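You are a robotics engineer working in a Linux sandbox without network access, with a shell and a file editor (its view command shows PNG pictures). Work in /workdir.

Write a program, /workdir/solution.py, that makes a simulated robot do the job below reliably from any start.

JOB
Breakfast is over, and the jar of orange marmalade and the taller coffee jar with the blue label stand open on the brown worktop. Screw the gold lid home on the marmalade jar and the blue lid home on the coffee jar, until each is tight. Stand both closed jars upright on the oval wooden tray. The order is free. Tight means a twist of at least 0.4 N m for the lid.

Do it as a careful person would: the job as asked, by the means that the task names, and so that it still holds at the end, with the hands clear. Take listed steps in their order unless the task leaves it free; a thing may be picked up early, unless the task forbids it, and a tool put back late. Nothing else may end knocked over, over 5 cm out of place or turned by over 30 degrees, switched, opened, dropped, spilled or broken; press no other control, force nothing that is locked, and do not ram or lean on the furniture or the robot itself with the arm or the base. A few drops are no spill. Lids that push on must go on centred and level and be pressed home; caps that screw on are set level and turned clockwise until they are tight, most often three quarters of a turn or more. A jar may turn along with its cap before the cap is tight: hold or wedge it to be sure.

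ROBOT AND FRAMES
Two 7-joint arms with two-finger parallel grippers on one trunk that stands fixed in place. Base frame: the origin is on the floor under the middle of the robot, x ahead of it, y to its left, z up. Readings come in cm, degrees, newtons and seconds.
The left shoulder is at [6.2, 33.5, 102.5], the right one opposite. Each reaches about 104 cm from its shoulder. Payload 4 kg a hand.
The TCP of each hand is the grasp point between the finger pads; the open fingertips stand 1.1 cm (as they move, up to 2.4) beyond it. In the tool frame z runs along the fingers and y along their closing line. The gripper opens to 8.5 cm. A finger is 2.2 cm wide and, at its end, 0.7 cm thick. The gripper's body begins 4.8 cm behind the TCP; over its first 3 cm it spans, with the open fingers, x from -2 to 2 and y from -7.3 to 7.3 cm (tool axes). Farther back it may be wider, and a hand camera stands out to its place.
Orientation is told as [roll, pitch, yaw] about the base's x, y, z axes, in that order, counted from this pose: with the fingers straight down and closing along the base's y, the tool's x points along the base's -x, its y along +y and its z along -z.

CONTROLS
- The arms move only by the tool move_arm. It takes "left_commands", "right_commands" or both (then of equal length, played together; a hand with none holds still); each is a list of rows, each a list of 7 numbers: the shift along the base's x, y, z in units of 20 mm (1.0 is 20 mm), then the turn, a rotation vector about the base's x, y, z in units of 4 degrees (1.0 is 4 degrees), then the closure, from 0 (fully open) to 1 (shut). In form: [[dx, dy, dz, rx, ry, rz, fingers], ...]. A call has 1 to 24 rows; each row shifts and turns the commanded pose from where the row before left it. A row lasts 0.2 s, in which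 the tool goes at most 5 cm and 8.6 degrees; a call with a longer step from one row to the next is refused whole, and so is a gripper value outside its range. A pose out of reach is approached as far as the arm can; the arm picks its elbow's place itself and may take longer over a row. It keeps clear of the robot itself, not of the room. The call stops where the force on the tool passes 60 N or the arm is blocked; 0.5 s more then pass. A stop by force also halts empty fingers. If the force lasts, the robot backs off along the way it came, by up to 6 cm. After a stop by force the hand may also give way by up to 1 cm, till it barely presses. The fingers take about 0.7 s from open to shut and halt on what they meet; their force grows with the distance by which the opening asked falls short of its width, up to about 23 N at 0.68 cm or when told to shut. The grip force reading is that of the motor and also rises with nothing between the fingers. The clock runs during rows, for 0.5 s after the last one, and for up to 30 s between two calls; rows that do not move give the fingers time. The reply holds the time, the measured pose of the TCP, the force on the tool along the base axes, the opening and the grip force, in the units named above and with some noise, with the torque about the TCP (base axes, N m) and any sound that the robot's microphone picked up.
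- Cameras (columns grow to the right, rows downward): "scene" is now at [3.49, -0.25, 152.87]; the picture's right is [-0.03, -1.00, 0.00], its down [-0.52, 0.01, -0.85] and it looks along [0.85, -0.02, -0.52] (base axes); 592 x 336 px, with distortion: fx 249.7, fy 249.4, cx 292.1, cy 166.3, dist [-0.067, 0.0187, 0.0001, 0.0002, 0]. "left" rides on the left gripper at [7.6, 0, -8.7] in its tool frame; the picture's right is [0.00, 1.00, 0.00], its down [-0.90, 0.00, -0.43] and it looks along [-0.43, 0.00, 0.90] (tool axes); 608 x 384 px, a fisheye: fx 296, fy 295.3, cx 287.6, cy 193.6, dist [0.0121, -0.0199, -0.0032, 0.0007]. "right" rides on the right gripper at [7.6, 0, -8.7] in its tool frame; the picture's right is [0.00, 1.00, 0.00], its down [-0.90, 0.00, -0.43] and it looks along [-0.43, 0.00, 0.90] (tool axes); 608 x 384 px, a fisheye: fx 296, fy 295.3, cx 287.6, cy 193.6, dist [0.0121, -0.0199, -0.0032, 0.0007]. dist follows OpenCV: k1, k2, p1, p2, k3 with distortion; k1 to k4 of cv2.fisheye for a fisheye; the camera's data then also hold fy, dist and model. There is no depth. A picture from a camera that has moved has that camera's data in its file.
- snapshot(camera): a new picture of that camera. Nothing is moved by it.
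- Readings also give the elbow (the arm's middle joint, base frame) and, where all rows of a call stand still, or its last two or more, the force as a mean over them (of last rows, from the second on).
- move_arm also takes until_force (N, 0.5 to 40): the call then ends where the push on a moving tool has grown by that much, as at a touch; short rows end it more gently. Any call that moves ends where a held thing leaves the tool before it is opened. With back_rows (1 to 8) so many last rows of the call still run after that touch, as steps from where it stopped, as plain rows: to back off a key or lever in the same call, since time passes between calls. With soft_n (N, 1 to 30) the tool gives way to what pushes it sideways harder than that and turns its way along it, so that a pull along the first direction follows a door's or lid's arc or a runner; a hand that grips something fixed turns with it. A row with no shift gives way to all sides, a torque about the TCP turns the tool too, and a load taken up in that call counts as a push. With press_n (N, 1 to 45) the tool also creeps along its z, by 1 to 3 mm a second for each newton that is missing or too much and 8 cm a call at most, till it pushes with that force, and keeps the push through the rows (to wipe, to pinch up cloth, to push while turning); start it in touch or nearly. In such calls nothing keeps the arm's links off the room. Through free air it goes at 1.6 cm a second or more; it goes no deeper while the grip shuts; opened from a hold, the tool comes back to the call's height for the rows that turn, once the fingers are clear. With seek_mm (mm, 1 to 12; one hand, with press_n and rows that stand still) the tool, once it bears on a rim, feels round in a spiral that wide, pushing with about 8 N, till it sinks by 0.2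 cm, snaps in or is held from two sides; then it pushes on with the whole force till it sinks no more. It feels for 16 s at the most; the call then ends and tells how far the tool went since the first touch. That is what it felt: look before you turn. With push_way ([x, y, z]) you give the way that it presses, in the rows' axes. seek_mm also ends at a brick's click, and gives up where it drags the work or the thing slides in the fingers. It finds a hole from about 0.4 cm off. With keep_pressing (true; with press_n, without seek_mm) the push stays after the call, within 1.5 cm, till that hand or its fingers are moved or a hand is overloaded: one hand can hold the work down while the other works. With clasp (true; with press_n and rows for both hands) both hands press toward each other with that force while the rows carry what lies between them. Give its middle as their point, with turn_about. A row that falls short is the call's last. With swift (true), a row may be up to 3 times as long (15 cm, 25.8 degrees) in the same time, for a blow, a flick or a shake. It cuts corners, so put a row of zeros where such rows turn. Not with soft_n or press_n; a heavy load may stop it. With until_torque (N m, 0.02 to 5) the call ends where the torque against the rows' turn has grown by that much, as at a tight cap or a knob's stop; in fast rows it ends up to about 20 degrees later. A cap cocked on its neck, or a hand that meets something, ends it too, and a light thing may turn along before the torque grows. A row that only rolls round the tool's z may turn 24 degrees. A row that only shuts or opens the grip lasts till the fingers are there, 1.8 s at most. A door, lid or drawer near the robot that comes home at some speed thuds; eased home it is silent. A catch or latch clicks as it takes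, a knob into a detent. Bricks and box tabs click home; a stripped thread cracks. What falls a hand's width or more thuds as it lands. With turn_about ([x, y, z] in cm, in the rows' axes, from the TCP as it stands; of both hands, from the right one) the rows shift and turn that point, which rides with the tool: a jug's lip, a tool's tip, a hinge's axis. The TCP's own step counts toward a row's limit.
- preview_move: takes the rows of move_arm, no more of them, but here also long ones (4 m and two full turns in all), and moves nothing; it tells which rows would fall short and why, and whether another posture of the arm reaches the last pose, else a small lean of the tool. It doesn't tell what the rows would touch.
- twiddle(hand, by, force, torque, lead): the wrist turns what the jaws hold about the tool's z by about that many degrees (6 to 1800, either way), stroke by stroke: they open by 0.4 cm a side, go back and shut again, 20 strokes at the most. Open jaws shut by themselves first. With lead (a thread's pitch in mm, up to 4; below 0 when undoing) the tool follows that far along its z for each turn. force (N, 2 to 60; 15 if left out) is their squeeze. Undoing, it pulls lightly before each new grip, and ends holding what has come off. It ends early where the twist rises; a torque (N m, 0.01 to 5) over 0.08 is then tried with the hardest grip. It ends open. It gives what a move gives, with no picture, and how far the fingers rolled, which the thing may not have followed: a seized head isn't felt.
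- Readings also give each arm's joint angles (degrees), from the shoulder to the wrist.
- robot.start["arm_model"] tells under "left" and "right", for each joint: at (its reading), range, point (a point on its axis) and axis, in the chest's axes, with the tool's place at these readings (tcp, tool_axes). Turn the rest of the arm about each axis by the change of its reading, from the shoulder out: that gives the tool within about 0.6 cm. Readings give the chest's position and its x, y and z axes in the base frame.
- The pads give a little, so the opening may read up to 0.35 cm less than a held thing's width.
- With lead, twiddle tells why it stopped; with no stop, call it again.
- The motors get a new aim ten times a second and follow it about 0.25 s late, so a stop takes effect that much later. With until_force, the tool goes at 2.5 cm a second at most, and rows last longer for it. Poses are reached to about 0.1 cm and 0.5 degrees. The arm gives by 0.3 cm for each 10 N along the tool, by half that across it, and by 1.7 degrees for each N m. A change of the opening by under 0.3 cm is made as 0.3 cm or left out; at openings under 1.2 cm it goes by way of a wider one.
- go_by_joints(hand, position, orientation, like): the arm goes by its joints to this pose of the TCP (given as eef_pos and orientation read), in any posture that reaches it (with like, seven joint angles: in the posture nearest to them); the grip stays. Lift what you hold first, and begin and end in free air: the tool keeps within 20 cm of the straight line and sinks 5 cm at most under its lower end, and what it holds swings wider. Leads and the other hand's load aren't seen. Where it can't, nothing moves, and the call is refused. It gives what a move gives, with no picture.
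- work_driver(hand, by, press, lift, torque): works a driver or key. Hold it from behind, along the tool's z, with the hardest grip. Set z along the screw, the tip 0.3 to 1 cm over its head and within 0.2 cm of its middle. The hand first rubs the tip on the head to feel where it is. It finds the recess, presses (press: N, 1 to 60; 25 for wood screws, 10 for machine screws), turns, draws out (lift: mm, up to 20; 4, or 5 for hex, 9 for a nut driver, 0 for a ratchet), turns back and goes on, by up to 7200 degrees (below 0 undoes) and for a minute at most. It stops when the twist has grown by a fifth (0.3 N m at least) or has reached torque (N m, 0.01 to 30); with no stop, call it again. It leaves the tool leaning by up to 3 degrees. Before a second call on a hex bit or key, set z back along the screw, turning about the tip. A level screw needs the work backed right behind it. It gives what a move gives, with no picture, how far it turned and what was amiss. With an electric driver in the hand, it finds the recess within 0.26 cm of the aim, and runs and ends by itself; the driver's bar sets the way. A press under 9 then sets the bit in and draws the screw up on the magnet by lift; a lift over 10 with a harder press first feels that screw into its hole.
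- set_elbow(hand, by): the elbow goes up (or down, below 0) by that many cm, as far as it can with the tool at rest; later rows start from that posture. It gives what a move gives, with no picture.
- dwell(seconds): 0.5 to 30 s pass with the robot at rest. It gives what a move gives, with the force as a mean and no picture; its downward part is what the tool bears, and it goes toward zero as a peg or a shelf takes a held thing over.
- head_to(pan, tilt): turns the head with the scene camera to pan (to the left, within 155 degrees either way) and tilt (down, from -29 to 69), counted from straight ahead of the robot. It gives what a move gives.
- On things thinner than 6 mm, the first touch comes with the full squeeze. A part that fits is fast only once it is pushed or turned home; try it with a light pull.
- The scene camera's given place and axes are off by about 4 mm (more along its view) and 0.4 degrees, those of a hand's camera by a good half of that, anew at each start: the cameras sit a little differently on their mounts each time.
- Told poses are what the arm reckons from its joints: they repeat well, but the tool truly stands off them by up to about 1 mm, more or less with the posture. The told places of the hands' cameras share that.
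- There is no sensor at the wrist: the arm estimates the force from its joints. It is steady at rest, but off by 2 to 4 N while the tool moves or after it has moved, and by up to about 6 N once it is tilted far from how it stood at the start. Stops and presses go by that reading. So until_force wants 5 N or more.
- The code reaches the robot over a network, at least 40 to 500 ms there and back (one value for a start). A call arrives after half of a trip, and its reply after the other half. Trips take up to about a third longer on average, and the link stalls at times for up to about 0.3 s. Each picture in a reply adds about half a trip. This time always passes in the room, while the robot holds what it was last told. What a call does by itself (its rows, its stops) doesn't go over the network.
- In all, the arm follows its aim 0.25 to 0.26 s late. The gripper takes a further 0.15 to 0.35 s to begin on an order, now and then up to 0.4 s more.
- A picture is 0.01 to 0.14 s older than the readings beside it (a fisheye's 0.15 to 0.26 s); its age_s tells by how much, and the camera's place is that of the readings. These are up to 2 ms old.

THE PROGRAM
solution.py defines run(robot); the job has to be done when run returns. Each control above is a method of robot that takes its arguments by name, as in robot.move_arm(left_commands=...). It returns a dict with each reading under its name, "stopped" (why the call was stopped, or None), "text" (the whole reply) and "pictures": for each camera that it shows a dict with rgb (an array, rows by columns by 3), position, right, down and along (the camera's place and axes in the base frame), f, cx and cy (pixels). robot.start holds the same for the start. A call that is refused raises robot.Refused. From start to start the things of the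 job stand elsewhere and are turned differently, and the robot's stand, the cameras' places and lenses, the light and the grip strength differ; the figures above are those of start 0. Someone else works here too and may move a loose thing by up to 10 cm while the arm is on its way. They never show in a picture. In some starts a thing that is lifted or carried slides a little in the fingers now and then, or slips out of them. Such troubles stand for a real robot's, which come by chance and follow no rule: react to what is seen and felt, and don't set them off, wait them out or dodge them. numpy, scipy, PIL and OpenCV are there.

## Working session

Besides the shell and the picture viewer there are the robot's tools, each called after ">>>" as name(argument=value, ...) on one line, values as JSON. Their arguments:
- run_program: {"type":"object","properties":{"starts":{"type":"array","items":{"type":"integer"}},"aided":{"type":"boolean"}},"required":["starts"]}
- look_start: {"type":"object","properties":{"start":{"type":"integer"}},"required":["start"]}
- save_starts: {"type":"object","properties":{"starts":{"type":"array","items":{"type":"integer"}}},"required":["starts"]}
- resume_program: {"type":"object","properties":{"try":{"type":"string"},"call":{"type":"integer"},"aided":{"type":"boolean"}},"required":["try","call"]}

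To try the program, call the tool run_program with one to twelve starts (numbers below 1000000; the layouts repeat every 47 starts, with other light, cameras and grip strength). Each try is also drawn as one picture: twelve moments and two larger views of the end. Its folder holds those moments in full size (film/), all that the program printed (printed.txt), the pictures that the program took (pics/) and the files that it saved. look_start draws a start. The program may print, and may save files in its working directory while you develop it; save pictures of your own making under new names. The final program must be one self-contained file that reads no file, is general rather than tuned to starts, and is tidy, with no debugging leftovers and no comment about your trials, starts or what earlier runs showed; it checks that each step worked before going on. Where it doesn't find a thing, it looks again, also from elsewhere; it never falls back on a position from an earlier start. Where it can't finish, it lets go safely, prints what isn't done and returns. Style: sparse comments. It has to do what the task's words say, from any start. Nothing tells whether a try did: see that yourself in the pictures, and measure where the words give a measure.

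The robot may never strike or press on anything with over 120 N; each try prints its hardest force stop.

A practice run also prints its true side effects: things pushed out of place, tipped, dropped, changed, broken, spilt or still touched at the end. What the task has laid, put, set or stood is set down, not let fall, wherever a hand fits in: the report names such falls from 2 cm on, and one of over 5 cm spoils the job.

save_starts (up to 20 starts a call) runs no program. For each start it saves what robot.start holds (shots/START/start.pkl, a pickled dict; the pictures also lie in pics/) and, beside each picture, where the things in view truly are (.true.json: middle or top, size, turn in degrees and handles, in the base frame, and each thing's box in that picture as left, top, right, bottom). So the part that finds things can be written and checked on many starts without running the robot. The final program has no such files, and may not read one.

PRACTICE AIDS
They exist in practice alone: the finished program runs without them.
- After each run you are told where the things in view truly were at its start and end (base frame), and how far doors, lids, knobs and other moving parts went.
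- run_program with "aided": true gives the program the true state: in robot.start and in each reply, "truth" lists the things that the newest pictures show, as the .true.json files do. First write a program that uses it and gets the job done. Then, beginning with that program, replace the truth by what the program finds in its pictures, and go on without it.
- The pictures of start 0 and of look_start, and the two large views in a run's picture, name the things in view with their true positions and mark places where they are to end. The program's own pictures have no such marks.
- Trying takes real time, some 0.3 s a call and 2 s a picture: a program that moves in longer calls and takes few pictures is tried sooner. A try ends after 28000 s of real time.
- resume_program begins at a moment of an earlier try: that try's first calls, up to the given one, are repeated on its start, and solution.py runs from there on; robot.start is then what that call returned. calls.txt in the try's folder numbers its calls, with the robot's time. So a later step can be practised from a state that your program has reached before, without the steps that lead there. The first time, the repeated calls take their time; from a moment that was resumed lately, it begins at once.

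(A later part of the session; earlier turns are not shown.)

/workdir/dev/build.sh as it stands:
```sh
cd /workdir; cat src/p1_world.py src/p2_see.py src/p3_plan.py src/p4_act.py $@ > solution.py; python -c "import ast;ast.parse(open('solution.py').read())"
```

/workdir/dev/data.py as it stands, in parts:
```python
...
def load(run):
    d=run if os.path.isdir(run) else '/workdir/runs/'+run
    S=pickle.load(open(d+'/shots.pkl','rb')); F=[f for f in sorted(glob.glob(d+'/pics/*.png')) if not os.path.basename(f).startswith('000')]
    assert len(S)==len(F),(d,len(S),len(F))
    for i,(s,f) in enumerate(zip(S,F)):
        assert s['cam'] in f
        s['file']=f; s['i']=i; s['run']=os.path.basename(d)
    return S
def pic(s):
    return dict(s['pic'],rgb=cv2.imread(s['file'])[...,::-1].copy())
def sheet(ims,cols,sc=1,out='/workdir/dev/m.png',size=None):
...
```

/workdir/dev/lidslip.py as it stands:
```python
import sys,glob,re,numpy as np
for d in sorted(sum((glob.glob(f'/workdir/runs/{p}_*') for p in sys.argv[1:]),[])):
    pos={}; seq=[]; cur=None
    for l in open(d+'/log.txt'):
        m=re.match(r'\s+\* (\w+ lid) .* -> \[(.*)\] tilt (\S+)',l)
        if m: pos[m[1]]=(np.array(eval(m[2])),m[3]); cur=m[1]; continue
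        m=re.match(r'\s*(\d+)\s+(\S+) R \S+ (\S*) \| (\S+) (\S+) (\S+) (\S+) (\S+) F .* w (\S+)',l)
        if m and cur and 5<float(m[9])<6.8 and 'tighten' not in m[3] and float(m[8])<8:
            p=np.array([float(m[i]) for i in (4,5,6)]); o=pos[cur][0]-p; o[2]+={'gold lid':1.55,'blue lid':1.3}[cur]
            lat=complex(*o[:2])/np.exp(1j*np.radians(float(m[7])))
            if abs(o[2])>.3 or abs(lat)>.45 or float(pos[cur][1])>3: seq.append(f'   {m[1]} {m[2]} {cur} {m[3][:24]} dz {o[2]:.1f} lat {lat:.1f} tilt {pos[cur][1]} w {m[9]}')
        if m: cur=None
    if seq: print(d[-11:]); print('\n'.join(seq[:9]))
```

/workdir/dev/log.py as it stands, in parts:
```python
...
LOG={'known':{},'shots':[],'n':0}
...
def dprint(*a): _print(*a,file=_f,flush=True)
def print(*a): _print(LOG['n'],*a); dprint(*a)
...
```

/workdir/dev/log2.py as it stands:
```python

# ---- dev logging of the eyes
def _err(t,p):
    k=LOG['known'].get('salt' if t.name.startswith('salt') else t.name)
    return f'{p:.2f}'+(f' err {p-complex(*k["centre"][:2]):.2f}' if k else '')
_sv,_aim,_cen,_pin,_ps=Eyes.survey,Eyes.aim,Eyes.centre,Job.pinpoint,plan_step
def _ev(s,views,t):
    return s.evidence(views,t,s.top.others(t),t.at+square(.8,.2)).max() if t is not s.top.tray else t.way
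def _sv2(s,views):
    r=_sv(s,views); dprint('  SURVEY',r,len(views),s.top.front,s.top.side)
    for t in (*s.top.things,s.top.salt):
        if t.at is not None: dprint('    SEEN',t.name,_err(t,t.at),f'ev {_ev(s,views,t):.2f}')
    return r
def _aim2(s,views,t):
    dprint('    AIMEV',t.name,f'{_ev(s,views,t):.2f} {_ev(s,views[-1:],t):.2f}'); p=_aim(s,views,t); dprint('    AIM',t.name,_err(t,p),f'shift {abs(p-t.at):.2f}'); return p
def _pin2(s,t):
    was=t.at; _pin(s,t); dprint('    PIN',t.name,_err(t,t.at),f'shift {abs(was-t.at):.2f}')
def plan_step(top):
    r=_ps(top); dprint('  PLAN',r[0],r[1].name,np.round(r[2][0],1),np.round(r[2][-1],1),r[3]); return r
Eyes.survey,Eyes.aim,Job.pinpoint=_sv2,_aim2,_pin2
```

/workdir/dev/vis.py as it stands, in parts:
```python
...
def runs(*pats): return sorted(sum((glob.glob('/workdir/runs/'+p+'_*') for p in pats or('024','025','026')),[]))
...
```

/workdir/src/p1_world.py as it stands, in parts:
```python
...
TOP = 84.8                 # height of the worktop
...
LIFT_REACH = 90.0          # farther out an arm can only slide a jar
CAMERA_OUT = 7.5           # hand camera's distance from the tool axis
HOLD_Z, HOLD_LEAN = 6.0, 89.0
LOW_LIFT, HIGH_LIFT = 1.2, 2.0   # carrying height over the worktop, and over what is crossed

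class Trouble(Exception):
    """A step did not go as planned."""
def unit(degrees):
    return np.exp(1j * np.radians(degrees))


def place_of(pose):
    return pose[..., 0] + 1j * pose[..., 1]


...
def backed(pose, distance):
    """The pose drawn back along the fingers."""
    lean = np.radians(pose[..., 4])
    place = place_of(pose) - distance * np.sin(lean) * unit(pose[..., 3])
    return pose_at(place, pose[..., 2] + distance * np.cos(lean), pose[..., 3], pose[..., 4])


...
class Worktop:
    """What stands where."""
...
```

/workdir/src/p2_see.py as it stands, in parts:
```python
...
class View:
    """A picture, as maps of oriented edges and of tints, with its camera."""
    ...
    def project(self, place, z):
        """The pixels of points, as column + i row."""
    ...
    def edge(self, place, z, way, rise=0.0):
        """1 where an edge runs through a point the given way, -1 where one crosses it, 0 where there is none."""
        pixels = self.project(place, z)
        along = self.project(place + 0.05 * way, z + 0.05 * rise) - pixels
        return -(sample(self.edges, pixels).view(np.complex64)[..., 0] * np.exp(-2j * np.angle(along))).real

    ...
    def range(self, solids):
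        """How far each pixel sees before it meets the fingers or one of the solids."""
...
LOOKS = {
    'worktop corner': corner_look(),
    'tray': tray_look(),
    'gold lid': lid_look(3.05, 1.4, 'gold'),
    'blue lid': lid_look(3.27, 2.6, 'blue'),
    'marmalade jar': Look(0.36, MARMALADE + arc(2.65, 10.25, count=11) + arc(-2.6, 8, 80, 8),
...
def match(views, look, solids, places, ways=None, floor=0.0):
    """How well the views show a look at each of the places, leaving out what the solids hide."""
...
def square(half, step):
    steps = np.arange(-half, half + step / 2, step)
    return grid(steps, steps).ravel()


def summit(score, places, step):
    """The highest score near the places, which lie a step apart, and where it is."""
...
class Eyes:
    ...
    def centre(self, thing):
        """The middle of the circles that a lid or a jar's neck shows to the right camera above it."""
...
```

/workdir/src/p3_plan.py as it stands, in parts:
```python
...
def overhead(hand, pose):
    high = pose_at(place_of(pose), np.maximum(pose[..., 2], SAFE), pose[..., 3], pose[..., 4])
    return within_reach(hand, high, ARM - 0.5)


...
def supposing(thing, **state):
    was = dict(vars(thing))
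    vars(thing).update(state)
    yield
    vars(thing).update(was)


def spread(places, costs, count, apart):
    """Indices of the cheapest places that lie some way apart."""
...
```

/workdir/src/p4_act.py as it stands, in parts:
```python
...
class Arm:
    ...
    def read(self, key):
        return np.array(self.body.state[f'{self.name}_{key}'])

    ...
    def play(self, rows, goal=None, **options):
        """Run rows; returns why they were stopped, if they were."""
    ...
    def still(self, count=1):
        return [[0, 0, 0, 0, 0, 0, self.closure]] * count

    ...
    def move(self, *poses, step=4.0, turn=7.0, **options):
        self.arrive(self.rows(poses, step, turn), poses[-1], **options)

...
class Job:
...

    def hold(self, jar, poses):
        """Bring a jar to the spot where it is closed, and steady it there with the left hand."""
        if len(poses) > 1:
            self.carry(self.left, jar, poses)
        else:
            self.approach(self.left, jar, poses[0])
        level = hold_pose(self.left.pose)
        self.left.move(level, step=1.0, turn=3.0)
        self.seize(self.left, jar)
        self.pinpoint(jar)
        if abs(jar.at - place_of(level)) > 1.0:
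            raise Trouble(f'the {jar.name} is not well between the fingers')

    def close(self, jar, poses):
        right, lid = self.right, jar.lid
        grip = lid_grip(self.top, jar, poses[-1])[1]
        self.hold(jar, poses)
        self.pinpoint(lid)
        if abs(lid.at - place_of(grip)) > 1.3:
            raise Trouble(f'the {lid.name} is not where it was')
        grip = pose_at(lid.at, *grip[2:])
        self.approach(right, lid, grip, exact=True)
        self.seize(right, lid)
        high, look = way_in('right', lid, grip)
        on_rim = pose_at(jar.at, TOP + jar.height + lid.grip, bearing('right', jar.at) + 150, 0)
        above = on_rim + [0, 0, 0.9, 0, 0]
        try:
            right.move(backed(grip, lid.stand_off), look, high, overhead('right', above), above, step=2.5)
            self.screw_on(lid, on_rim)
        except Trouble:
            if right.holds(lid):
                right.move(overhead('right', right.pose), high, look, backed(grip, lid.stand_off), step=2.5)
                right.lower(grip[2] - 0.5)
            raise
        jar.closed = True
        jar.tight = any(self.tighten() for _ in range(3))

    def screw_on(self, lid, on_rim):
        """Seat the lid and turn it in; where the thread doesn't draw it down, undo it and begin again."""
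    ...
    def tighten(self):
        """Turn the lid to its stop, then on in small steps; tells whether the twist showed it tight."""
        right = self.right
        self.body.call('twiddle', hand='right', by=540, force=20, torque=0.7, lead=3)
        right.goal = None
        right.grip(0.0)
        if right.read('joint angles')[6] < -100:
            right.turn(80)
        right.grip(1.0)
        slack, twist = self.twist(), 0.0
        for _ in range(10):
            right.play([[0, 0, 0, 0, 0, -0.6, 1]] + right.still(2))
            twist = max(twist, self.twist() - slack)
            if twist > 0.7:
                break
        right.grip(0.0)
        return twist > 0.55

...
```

```bash
cd /workdir; sed -i "s|for l in open(d+'/log.txt'):|for l in open(d+'/log.txt' if glob.glob(d+'/log.txt') else d+'/printed.txt'):|" dev/lidslip.py; python dev/lidslip.py 024 025 026 027 029; cat dev/ev.py | head -12
```

```text
/024_start2
   142 232.1 blue lid arrive<carry dz 0.5 lat 0.1-0.1j tilt 1 w 6.4
   144 233.9 blue lid lower<carry dz 0.5 lat 0.1-0.1j tilt 0 w 6.4
   203 327.1 blue lid arrive<move<close dz 0.7 lat -0.2+0.0j tilt 1 w 6.43
   204 328.6 blue lid arrive<move<close dz 0.7 lat -0.1+0.0j tilt 0 w 6.43
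   206 329.9 blue lid arrive<move<seat dz 0.7 lat -0.1+0.0j tilt 0 w 6.43
   207 331.9 blue lid lower<seat<close dz 0.7 lat -0.1-0.0j tilt 0 w 6.43
   209 339.4 blue lid close dz 0.7 lat 0.0+0.0j tilt 0 w 6.43
025_start11
   51 103.2 gold lid arrive<move<seat dz -0.0 lat 0.1-0.1j tilt 6 w 6.12
   52 104.6 gold lid arrive<move<seat dz 0.0 lat 0.1-0.1j tilt 6 w 6.12
   54 108.0 gold lid arrive<move<seat dz 0.0 lat 0.1-0.0j tilt 5 w 6.12
026_start24
   182 308.1 blue lid arrive<move<close dz 0.3 lat 0.1-0.0j tilt 0 w 6.41
   183 313.0 blue lid arrive<move<close dz 0.9 lat 0.0-0.0j tilt 0 w 6.41
   185 314.3 blue lid arrive<move<seat dz 0.9 lat 0.0-0.0j tilt 0 w 6.41
   189 319.8 blue lid lower<seat<close dz 1.0 lat -0.0+0.0j tilt 0 w 6.41
   190 321.5 blue lid lower<seat<close dz 1.0 lat -0.0+0.0j tilt 0 w 6.41
   191 327.8 blue lid close dz 0.9 lat 0.0-0.0j tilt 0 w 6.41
026_start25
   66 112.8 gold lid arrive<move<close dz 0.3 lat -0.0+0.0j tilt 0 w 6.0
   68 114.3 gold lid arrive<move<seat dz 0.3 lat -0.0+0.1j tilt 0 w 6.0
   70 117.0 gold lid arrive<move<seat dz 0.4 lat -0.0-0.0j tilt 1 w 6.0
   73 121.2 gold lid lower<seat<close dz 0.4 lat -0.0+0.0j tilt 0 w 6.0
   74 128.1 gold lid close dz 0.3 lat 0.1+0.0j tilt 0 w 6.0
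026_start27
   46 102.6 gold lid arrive<move<close dz 0.4 lat -0.1-0.0j tilt 1 w 6.05
   47 105.2 gold lid arrive<move<close dz 0.4 lat -0.0-0.0j tilt 1 w 6.05
   49 107.4 gold lid arrive<move<seat dz 0.5 lat 0.0+0.1j tilt 1 w 6.05
   50 109.8 gold lid lower<seat<close dz 0.4 lat -0.1+0.0j tilt 1 w 6.05
   52 118.0 gold lid close dz 0.4 lat 0.0+0.0j tilt 0 w 6.05
   146 328.6 blue lid arrive<move<close dz 0.3 lat 0.0+0.1j tilt 0 w 6.41
   148 330.9 blue lid arrive<move<seat dz 0.3 lat 0.0+0.0j tilt 0 w 6.41
   149 333.2 blue lid lower<seat<close dz 0.4 lat 0.1+0.0j tilt 0 w 6.41
   150 335.5 blue lid lower<seat<close dz 0.4 lat 0.1-0.0j tilt 0 w 6.44
026_start31
   92 164.1 gold lid lower<seat<close dz 0.0 lat -0.3+0.0j tilt 5 w 6.11
   93 165.3 gold lid arrive<move<seat dz 0.1 lat -0.3+0.0j tilt 5 w 6.11
   95 168.6 gold lid lower<seat<close dz 0.0 lat -0.2-0.0j tilt 6 w 6.11
027_start48
   53 108.7 gold lid arrive<move<close dz 3.5 lat 0.3-0.0j tilt 1 w 5.89
   54 111.1 gold lid arrive<move<close dz 3.5 lat 0.3-0.1j tilt 1 w 5.89
   55 112.6 gold lid arrive<move<seat dz 3.5 lat 0.3-0.1j tilt 1 w 5.89
   56 115.1 gold lid lower<seat<screw_on dz 3.5 lat 0.3+0.0j tilt 1 w 5.89
   57 116.3 gold lid lower<seat<screw_on dz 3.5 lat 0.3+0.0j tilt 1 w 5.89
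   58 118.6 gold lid turn<screw_on<close dz 3.4 lat 0.3+0.0j tilt 1 w 5.89
029_start62
   168 267.9 gold lid lower<seat<_seat2 dz -0.1 lat -0.0-0.0j tilt 6 w 6.12
   169 268.9 gold lid arrive<move<seat dz 0.0 lat -0.0-0.0j tilt 6 w 6.12
   177 279.1 gold lid lower<seat<_seat2 dz -0.0 lat -0.0-0.0j tilt 6 w 6.12
   178 280.1 gold lid arrive<move<seat dz 0.0 lat -0.0-0.0j tilt 5 w 6.12
   179 281.1 gold lid arrive<move<seat dz -0.1 lat 0.0-0.1j tilt 5 w 6.12
import sys,re
for d in sys.argv[1:]:
    L=open(d+'/log.txt').read().split('\n'); print('==',d)
    for i,l in enumerate(L):
        m=re.search(r' w ([\d.]+) ([\d.]+) ',l)
        if l.startswith('Looking') or 'Traceback' in l or 'leaves' in l or 'left the' in l: print(L[i-1][:200]); print('   ',l[:250])
        elif m and 1<float(m[1])<7.45 and float(m[2])<12 and 'twiddle' not in l: print('LOOSE',l[:200])
        elif l.strip().startswith('*'):
            n=next((x for x in L[i+1:] if not x.strip().startswith('*')),'')
            t=int(re.search(r'tilt (\d+)',l)[1])
            if t>2 or not any(k in n for k in('carry','close','start_thread','seat','tighten')) or 'approach' in n: print('MOVED',l.strip(),'|',n[:90])
```

```bash
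cd /workdir/dev; cat > v14.py <<'E'
from vis import *
ims=[]
for r in runs('027','028','029'):
    for s in load(r):
        if s['cam']=='right' and s['tag'].startswith(('watch<carry','watch<_w2<carry')) and s['state']['right_grip_width']<6.8:
            ims.append((pic(s)['rgb'][84:384,130:450],f"{r[-11:]} {s['n']} w {s['state']['right_grip_width']}"))
print(len(ims)); sheet(ims[:12],4,1,size=(320,300))
E
python v14.py; cd ..; for f in runs/024_start2/printed.txt runs/026_start2[457]/log.txt; do echo $f; grep -E " R .*(seize|close|seat)" $f | grep -oE "^ *[0-9]+|w [0-9.]+ [0-9.]+" | paste - - | awk '$3<7{printf "%s:%s/%s ",$1,$3,$4}'; echo; done
```

```text
14
runs/024_start2/printed.txt
20:6.08/31.0 38:6.56/31.3 80:6.11/30.9 82:6.11/30.9 83:6.11/30.6 85:6.11/30.6 86:6.11/30.4 87:6.11/30.6 88:6.11/30.6 89:6.11/30.5 90:6.11/31.1 91:6.11/30.6 94:6.08/31.1 95:6.08/30.9 96:6.08/31.0 97:6.08/30.5 98:6.08/30.3 99:6.08/30.7 100:6.08/30.7 141:6.43/30.6 201:6.48/30.9 203:6.43/29.0 204:6.43/28.6 206:6.43/28.9 207:6.43/28.8 208:6.43/29.0 209:6.43/29.2 212:6.53/31.3 213:6.53/30.7 214:6.53/30.2 
runs/026_start24/log.txt
105:6.12/30.1 107:6.12/30.6 108:6.12/30.4 110:6.12/30.6 111:6.12/30.7 112:6.12/31.0 113:6.12/31.1 116:6.05/30.7 117:6.05/30.9 118:6.05/30.4 180:6.43/30.6 182:6.41/30.3 183:6.41/30.4 185:6.41/30.3 186:6.41/30.2 187:6.41/29.7 188:6.41/30.4 189:6.41/29.6 190:6.41/29.8 191:6.41/30.1 195:6.48/31.5 196:6.48/31.1 197:6.43/30.1 
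runs/026_start25/log.txt
20:6.09/34.5 63:6.0/34.4 65:6.0/34.6 66:6.0/34.2 68:6.0/34.5 69:6.0/34.5 70:6.0/34.3 71:6.0/33.8 72:6.0/34.4 73:6.0/34.9 74:6.0/34.9 77:6.12/34.9 78:6.12/35.1 117:6.47/34.5 160:6.47/33.7 162:6.47/34.6 163:6.47/34.9 165:6.47/34.8 166:6.47/34.1 167:6.47/34.8 168:6.47/34.8 171:6.55/34.8 172:6.55/35.2 
runs/026_start27/log.txt
44:6.05/25.7 46:6.05/26.0 47:6.05/25.4 49:6.05/25.3 50:6.05/26.0 51:6.05/25.6 52:6.05/25.6 56:6.05/25.5 57:6.05/25.1 58:5.99/25.0 59:6.05/24.4 143:6.48/25.6 145:6.44/25.0 146:6.41/24.5 148:6.41/25.0 149:6.41/24.6 150:6.44/24.7 151:6.41/24.8 154:6.52/25.3 155:6.52/25.6 156:6.52/25.3 
```

View /workdir/dev/m.png

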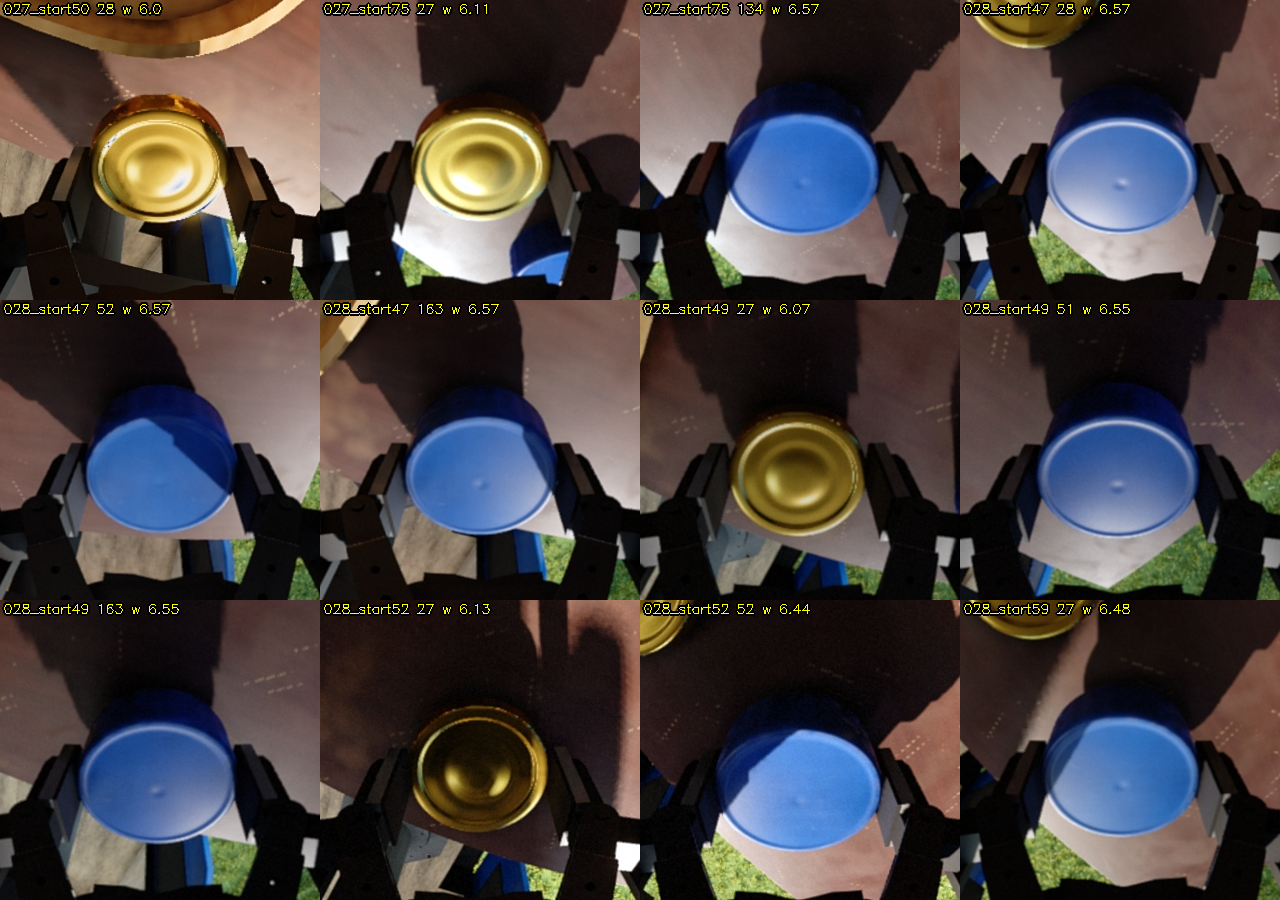

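```bash
cd /workdir/dev; cat > v15.py <<'E'
from vis import *
def fit(v,lid,tcp,look=None):
    place,floor=place_of(tcp),tcp[2]-TOP-lid.grip
    for half,step in ((1.2,.15),(.2,.04)):
        places,floors=(b.ravel() for b in np.meshgrid(place+square(half,step),floor+np.arange(-half,half+.01,step)))
        sc=match([v],look or LOOKS[lid.name],[],places,floor=floors); i=sc.argmax(); place,floor=places[i],floors[i]
    return sc[i],place,floor
def overlay(s,v,lid,place,floor,L):
    o=np.exp(1j*np.angle(v.at-place)); px=v.project(place+o*L.edges[0],TOP+floor+L.edges[1].real)
    im=cv2.resize(pic(s)['rgb'][154:354,185:395],None,fx=2,fy=2,interpolation=cv2.INTER_CUBIC)
    for q in (px-185-154j+.5+.5j)*2-.5-.5j: cv2.circle(im,(int(round(q.real)),int(round(q.imag))),1,(0,255,0),-1)
    return im
if __name__=='__main__':
  ims=[]
  for r in runs('027','028','029'):
    for s in load(r):
        st=s['state']
        if s['cam']=='right' and s['tag'].startswith(('watch<carry','watch<_w2<carry')) and st['right_grip_width']<6.8 and abs(st['right_orientation'][0])+abs(st['right_orientation'][1])<3:
            lid=Worktop().jars[int(st['right_grip_width']>6.25)].lid; tcp=np.array(st['right_eef_pos']); v=View(pic(s)); t=time.time()
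            sc,p,f=fit(v,lid,tcp); o=(p-place_of(tcp))/np.exp(1j*np.angle(v.at-place_of(tcp)))
            print(r[-11:],s['n'],lid.name,f'{sc:.2f} off {o:.2f} dz {f-(tcp[2]-TOP-lid.grip):.2f} {time.time()-t:.2f}s')
            ims.append((overlay(s,v,lid,p,f,LOOKS[lid.name]),f"{r[-11:]} {s['n']}"))
  sheet(ims[:12],4,1,size=(315,300))
E
python v15.py
```

```text
027_start50 28 gold lid 1.21 off -1.13+0.23j dz -0.86 0.04s
027_start75 27 gold lid 1.26 off -0.45-0.20j dz -1.17 0.04s
027_start75 134 blue lid 1.33 off -0.05-0.07j dz -0.33 0.03s
028_start47 28 blue lid 1.29 off -0.29-0.10j dz -0.60 0.03s
028_start47 52 blue lid 1.31 off -0.20-0.09j dz -0.79 0.03s
028_start47 163 blue lid 1.28 off -0.22-0.03j dz -0.68 0.03s
028_start49 51 blue lid 1.31 off 0.20+0.08j dz 0.04 0.03s
028_start49 163 blue lid 1.33 off -0.22+0.25j dz -0.00 0.03s
028_start52 52 blue lid 1.33 off -0.12+0.06j dz 0.56 0.03s
028_start59 27 blue lid 1.35 off -0.07-0.09j dz -0.30 0.03s
028_start77 27 gold lid 1.29 off -1.15-0.03j dz -0.98 0.03s
029_start63 42 blue lid 1.11 off 0.00+0.00j dz -0.08 0.03s
```

View /workdir/dev/m.png

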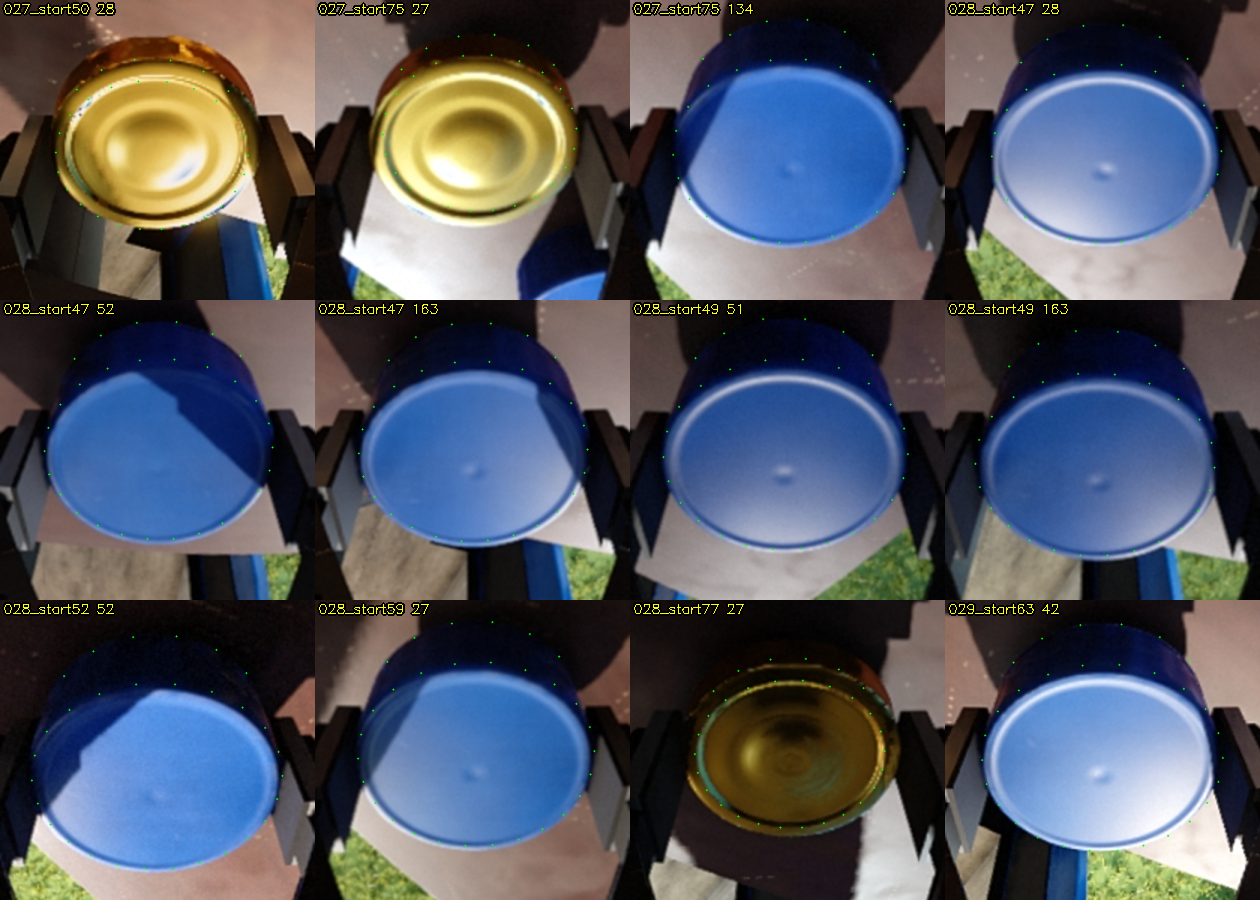

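```bash
cd /workdir; tail -32 runs/027_start48/log.txt | grep -v snap | cut -c1-250 | head -16; grep -hE "\* (coffee|marmalade) jar .*tilt ([4-9]|[1-9][0-9])" -A1 runs/02[5-79]_*/log.txt runs/024_*/printed.txt | cut -c1-200 | head -40
```

```text
187  437.1 L move_ar arrive<move<approach | 63.87 -4.56 91.21 -33.5 77.0 F -0.8 -0.8 -2.4 Tz 0.03 0.37 w 8.49 0.1 q 39 51 9 118 2 -66 -8 E 32 13 129
188  439.1 L move_ar grip<seize<carry | 63.87 -4.56 91.20 -33.5 77.0 F -0.7 -0.9 -2.3 Tz 0.02 0.43 w 7.32 20.8 q 39 51 9 118 2 -66 -8 E 32 13 129
        * coffee jar [64.4, -4.9, 92.9] -> [72.6, 9.5, 96.6] tilt 0 yaw 25.0
        * blue lid [64.4, -4.9, 100.1] -> [72.5, 9.5, 103.8] tilt 0 yaw -152.0
189  445.5 L move_ar arrive<carry | 71.97 9.73 94.89 -19.6 77.0 F -0.9 -1.5 -7.9 Tz -0.03 0.45 w 7.32 20.9 q 29 46 13 117 3 -59 -11 E 33 19 132
        * coffee jar [72.6, 9.5, 96.6] -> [73.4, 13.1, 96.7] tilt 0 yaw 28.0
        * blue lid [72.5, 9.5, 103.8] -> [73.4, 13.1, 103.9] tilt 0 yaw -148.0
190  447.1 L move_ar arrive<carry | 72.79 13.31 94.90 -16.5 76.7 F -1.0 -2.4 -7.5 Tz -0.04 0.67 w 7.32 20.9 q 26 46 14 117 3 -59 -11 E 34 20 132
        * coffee jar [73.4, 13.1, 96.6] -> [73.5, 13.0, 93.9] tilt 9 yaw 29.0
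        * blue lid [73.4, 13.1, 103.8] -> [74.5, 12.8, 101.0] tilt 9 yaw -148.0
194  452.3 L move_ar lower<set_down<carry | 72.78 13.28 92.42 -16.5 77.2 F -0.1 -2.6 -5.2 Tz -0.06 0.64 w 7.25 19.5 q 26 50 14 117 2 -64 -11 E 35 19 129 stopped in row 12 (left hand): the force on the tool changed by as much as was asked; the 
        * coffee jar [73.5, 13.0, 93.9] -> [72.3, 13.3, 93.5] tilt 0 yaw 28.0
        * blue lid [74.5, 12.8, 101.0] -> [72.3, 13.3, 100.7] tilt 0 yaw -148.0
195  454.1 L move_ar grip<set_down<carry | 72.79 13.28 92.44 -16.5 76.7 F -0.2 -1.7 -3.1 Tz -0.07 0.41 w 8.53 0.1 q 26 50 14 117 2 -63 -11 E 35 20 130
196  455.9 L move_ar set_down<carry | 72.79 13.28 92.44 -16.5 76.7 F -0.1 -1.7 -3.1 Tz -0.05 0.41 w 8.53 0.0 q 26 50 14 117 2 -63 -11 E 35 20 130
197  458.7 L move_ar arrive<move<withdraw | 62.54 16.37 94.86 -16.5 76.7 F 0.1 -2.8 -2.0 Tz -0.06 0.51 w 8.53 0.1 q 26 43 13 137 2 -76 -9 E 32 21 133
        * marmalade jar [64.1, -32.1, 90.0] -> [72.0, -10.1, 90.8] tilt 4 yaw 86.0
        * gold lid [64.1, -32.1, 94.8] -> [71.8, -10.0, 95.6] tilt 4 yaw 97.0
--
        * marmalade jar [72.0, -10.1, 90.8] -> [77.0, 11.2, 92.8] tilt 7 yaw 87.0
        * gold lid [71.8, -10.0, 95.6] -> [76.5, 11.4, 97.6] tilt 7 yaw 99.0
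--
        * marmalade jar [77.0, 11.2, 92.8] -> [77.0, 11.1, 90.8] tilt 6 yaw 87.0
        * gold lid [76.5, 11.4, 97.6] -> [76.5, 11.2, 95.6] tilt 6 yaw 99.0
--
        * coffee jar [85.0, -4.7, 96.4] -> [80.1, 21.9, 96.5] tilt 6 yaw -144.0
        * blue lid [85.2, -4.9, 103.6] -> [80.8, 21.7, 103.6] tilt 6 yaw 112.0
--
        * coffee jar [80.1, 21.9, 96.4] -> [80.1, 21.9, 93.8] tilt 6 yaw -145.0
        * blue lid [80.8, 21.7, 103.6] -> [80.8, 21.8, 101.0] tilt 6 yaw 112.0
--
        * coffee jar [73.4, 13.1, 96.6] -> [73.5, 13.0, 93.9] tilt 9 yaw 29.0
        * blue lid [73.4, 13.1, 103.8] -> [74.5, 12.8, 101.0] tilt 9 yaw -148.0
--
        * marmalade jar [64.2, -27.3, 90.0] -> [82.9, -7.6, 90.5] tilt 5 yaw 107.0
        * gold lid [64.2, -27.3, 94.8] -> [82.5, -7.4, 95.2] tilt 5 yaw 159.0
--
        * marmalade jar [82.9, -7.6, 90.5] -> [82.7, 14.0, 93.0] tilt 6 yaw 121.0
        * gold lid [82.5, -7.4, 95.2] -> [82.2, 14.2, 97.8] tilt 6 yaw 172.0
--
        * marmalade jar [82.7, 14.0, 93.0] -> [82.8, 14.0, 90.8] tilt 6 yaw 121.0
        * gold lid [82.2, 14.1, 97.8] -> [82.3, 14.1, 95.6] tilt 6 yaw 172.0
--
        * coffee jar [64.3, -4.7, 93.0] -> [72.0, 12.8, 95.6] tilt 9 yaw -2.0
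        * blue lid [64.3, -4.7, 100.2] -> [73.2, 12.8, 102.7] tilt 9 yaw -131.0
--
        * coffee jar [72.0, 12.8, 95.6] -> [72.2, 13.8, 95.6] tilt 9 yaw -1.0
        * blue lid [73.2, 12.8, 102.7] -> [73.4, 13.8, 102.7] tilt 9 yaw -130.0
--
        * coffee jar [72.2, 13.8, 95.6] -> [72.3, 13.8, 93.9] tilt 9 yaw -1.0
        * blue lid [73.4, 13.8, 102.7] -> [73.4, 13.9, 101.0] tilt 9 yaw -130.0
--
        * marmalade jar [72.1, -8.3, 91.5] -> [76.1, 21.8, 93.1] tilt 4 yaw 125.0
        * gold lid [72.2, -8.3, 96.3] -> [75.8, 21.8, 97.9] tilt 4 yaw 156.0
--
        * coffee jar [78.7, -27.7, 93.0] -> [67.4, -9.0, 94.1] tilt 4 yaw 39.0
```

```bash
cd /workdir/dev; cat > v16.py <<'E'
from vis import *
def cen(v,at,z,step=.15,half=1.8):
    radii, way = np.meshgrid(np.arange(2.1, 3.4, 0.05), unit(np.arange(0, 360, 5)), indexing='ij')
    def score(places):
        edges = v.edge(places[:, None] + (radii * way).ravel(), z, 1j * way.ravel())
        return (np.maximum(edges.reshape(-1, *way.shape).mean(2), 0) ** 4).sum(1)
    return summit(score, at + square(half, step), step)
if __name__=='__main__':
  for r in runs('027','028','029'):
    for s in load(r):
        st=s['state']
        if s['cam']=='right' and s['tag'].startswith(('watch<carry','watch<_w2<carry')) and st['right_grip_width']<6.8 and abs(st['right_orientation'][0])+abs(st['right_orientation'][1])<3:
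            lid=Worktop().jars[int(st['right_grip_width']>6.25)].lid; tcp=np.array(st['right_eef_pos']); v=View(pic(s)); p0=place_of(tcp); out=[]
            for dz,step in ((0,.15),(0,.07),(-.5,.15),(-.9,.15),(-3.5,.15)):
                sc,p=cen(v,p0,tcp[2]-lid.grip+lid.height+dz,step); o=(p-p0)/np.exp(1j*np.angle(v.at-p0)); out.append(f'{sc:.2f} {o:.2f}')
            print(r[-11:],s['n'],lid.name,' | '.join(out))
E
python v16.py
```

```text
027_start50 28 gold lid 8.06 0.00+0.10j | 8.07 0.01+0.10j | 8.42 -0.38+0.09j | 8.75 -0.70+0.10j | 2.58 -2.04-0.32j
027_start75 27 gold lid 8.95 0.13-0.01j | 8.97 0.14-0.01j | 9.42 -0.25-0.02j | 9.79 -0.55-0.02j | 6.99 -2.52-0.00j
027_start75 134 blue lid 5.29 0.19-0.09j | 5.30 0.20-0.08j | 5.48 -0.22-0.09j | 4.82 -0.55-0.13j | 0.19 -1.64-0.58j
028_start47 28 blue lid 7.12 0.15-0.02j | 7.12 0.15-0.03j | 7.50 -0.28-0.03j | 7.61 -0.60-0.03j | 0.17 -2.06+0.69j
028_start47 52 blue lid 4.18 0.37-0.09j | 4.18 0.37-0.09j | 4.41 -0.03-0.08j | 4.50 -0.37-0.08j | 0.17 -0.28-0.09j
028_start47 163 blue lid 4.13 0.21-0.01j | 4.14 0.21-0.02j | 4.37 -0.19-0.02j | 4.40 -0.54-0.02j | 0.11 -1.94+0.39j
028_start49 51 blue lid 8.04 0.08+0.13j | 8.04 0.08+0.12j | 7.81 -0.34+0.13j | 6.67 -0.67+0.13j | 0.14 -1.75+1.01j
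028_start49 163 blue lid 6.39 -0.24+0.15j | 6.38 -0.24+0.15j | 5.84 -0.67+0.17j | 4.39 -1.04+0.17j | 0.08 -1.82+0.24j
028_start52 52 blue lid 3.97 -0.66+0.07j | 3.98 -0.66+0.07j | 2.04 -1.40+0.07j | 1.30 -1.55+0.15j | 0.07 -1.56-0.61j
028_start59 27 blue lid 5.63 0.13-0.05j | 5.63 0.13-0.05j | 5.80 -0.30-0.06j | 4.75 -0.65-0.07j | 0.14 -1.75-0.68j
028_start77 27 gold lid 8.67 -0.24-0.05j | 8.74 -0.23-0.04j | 9.16 -0.64-0.05j | 8.43 -0.97-0.05j | 1.02 -2.30-0.53j
029_start63 42 blue lid 5.08 0.08+0.05j | 5.08 0.08+0.06j | 5.35 -0.35+0.06j | 5.03 -0.68+0.06j | 0.10 -1.93-0.79j
```

```bash
cd /workdir; python - <<'E'
p='src/p4_act.py'; s=open(p).read()
s=s.replace('''        try:
            right.move(backed(grip, lid.stand_off), look, high, overhead('right', above), above, step=2.5)
            self.screw_on(lid, on_rim)
''','''        try:
            depth = self.depth(lid)
            right.move(backed(grip, lid.stand_off), look, high, overhead('right', above), above, step=2.5)
            slide = self.depth(lid) - depth
            if abs(slide) > 0.9:
                raise Trouble(f'the {lid.name} has slid in the fingers')
            self.screw_on(lid, on_rim - [0, 0, slide, 0, 0])
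''')
s=s.replace('''    def hold(self, jar, poses):''','''    def depth(self, lid):
        """How much deeper than meant the lid seems to sit between the right fingers."""
        pose = self.right.pose
        with supposing(lid, at=place_of(pose), floor=pose[2] - TOP - lid.grip):
            behind = ((lid.at - self.eyes.centre(lid)) / unit(pose[3])).real
        return (CAMERA_UP + lid.grip - lid.height) * behind / (CAMERA_OUT + behind)

    def hold(self, jar, poses):''')
s=s.replace('''        for _ in range(10):
            right.play([[0, 0, 0, 0, 0, -0.6, 1]] + right.still(2))''','''        for _ in range(12):
            right.play([[0, 0, 0, 0, 0, -0.4, 1]] + right.still(2))''')
open(p,'w').write(s)
p='src/p1_world.py'; s=open(p).read()
s=s.replace("CAMERA_OUT = 7.5           # hand camera's distance from the tool axis\n","CAMERA_OUT = 7.5           # hand camera's distance from the tool axis\nCAMERA_UP = 8.7            # and behind the TCP\n")
open(p,'w').write(s)
p='src/p3_plan.py'; s=open(p).read()
s=s.replace('''    vars(thing).update(state)
    yield
    vars(thing).update(was)
''','''    vars(thing).update(state)
    try:
        yield
    finally:
        vars(thing).update(was)
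''')
open(p,'w').write(s)
p='dev/log2.py'; s=open(p).read()
s+='''_dp=Job.depth
def _dp2(s,lid):
    d=_dp(s,lid); k=LOG['known'].get(lid.name); dprint('    DEPTH',lid.name,f'{d:.2f}',f'true {k["centre"][2]-lid.height/2-s.right.pose[2]+lid.grip:.2f}' if k else ''); return d
Job.depth=_dp2
'''
open(p,'w').write(s)
E
bash dev/build.sh dev/log.py dev/log2.py
```

```text
(no output)
```

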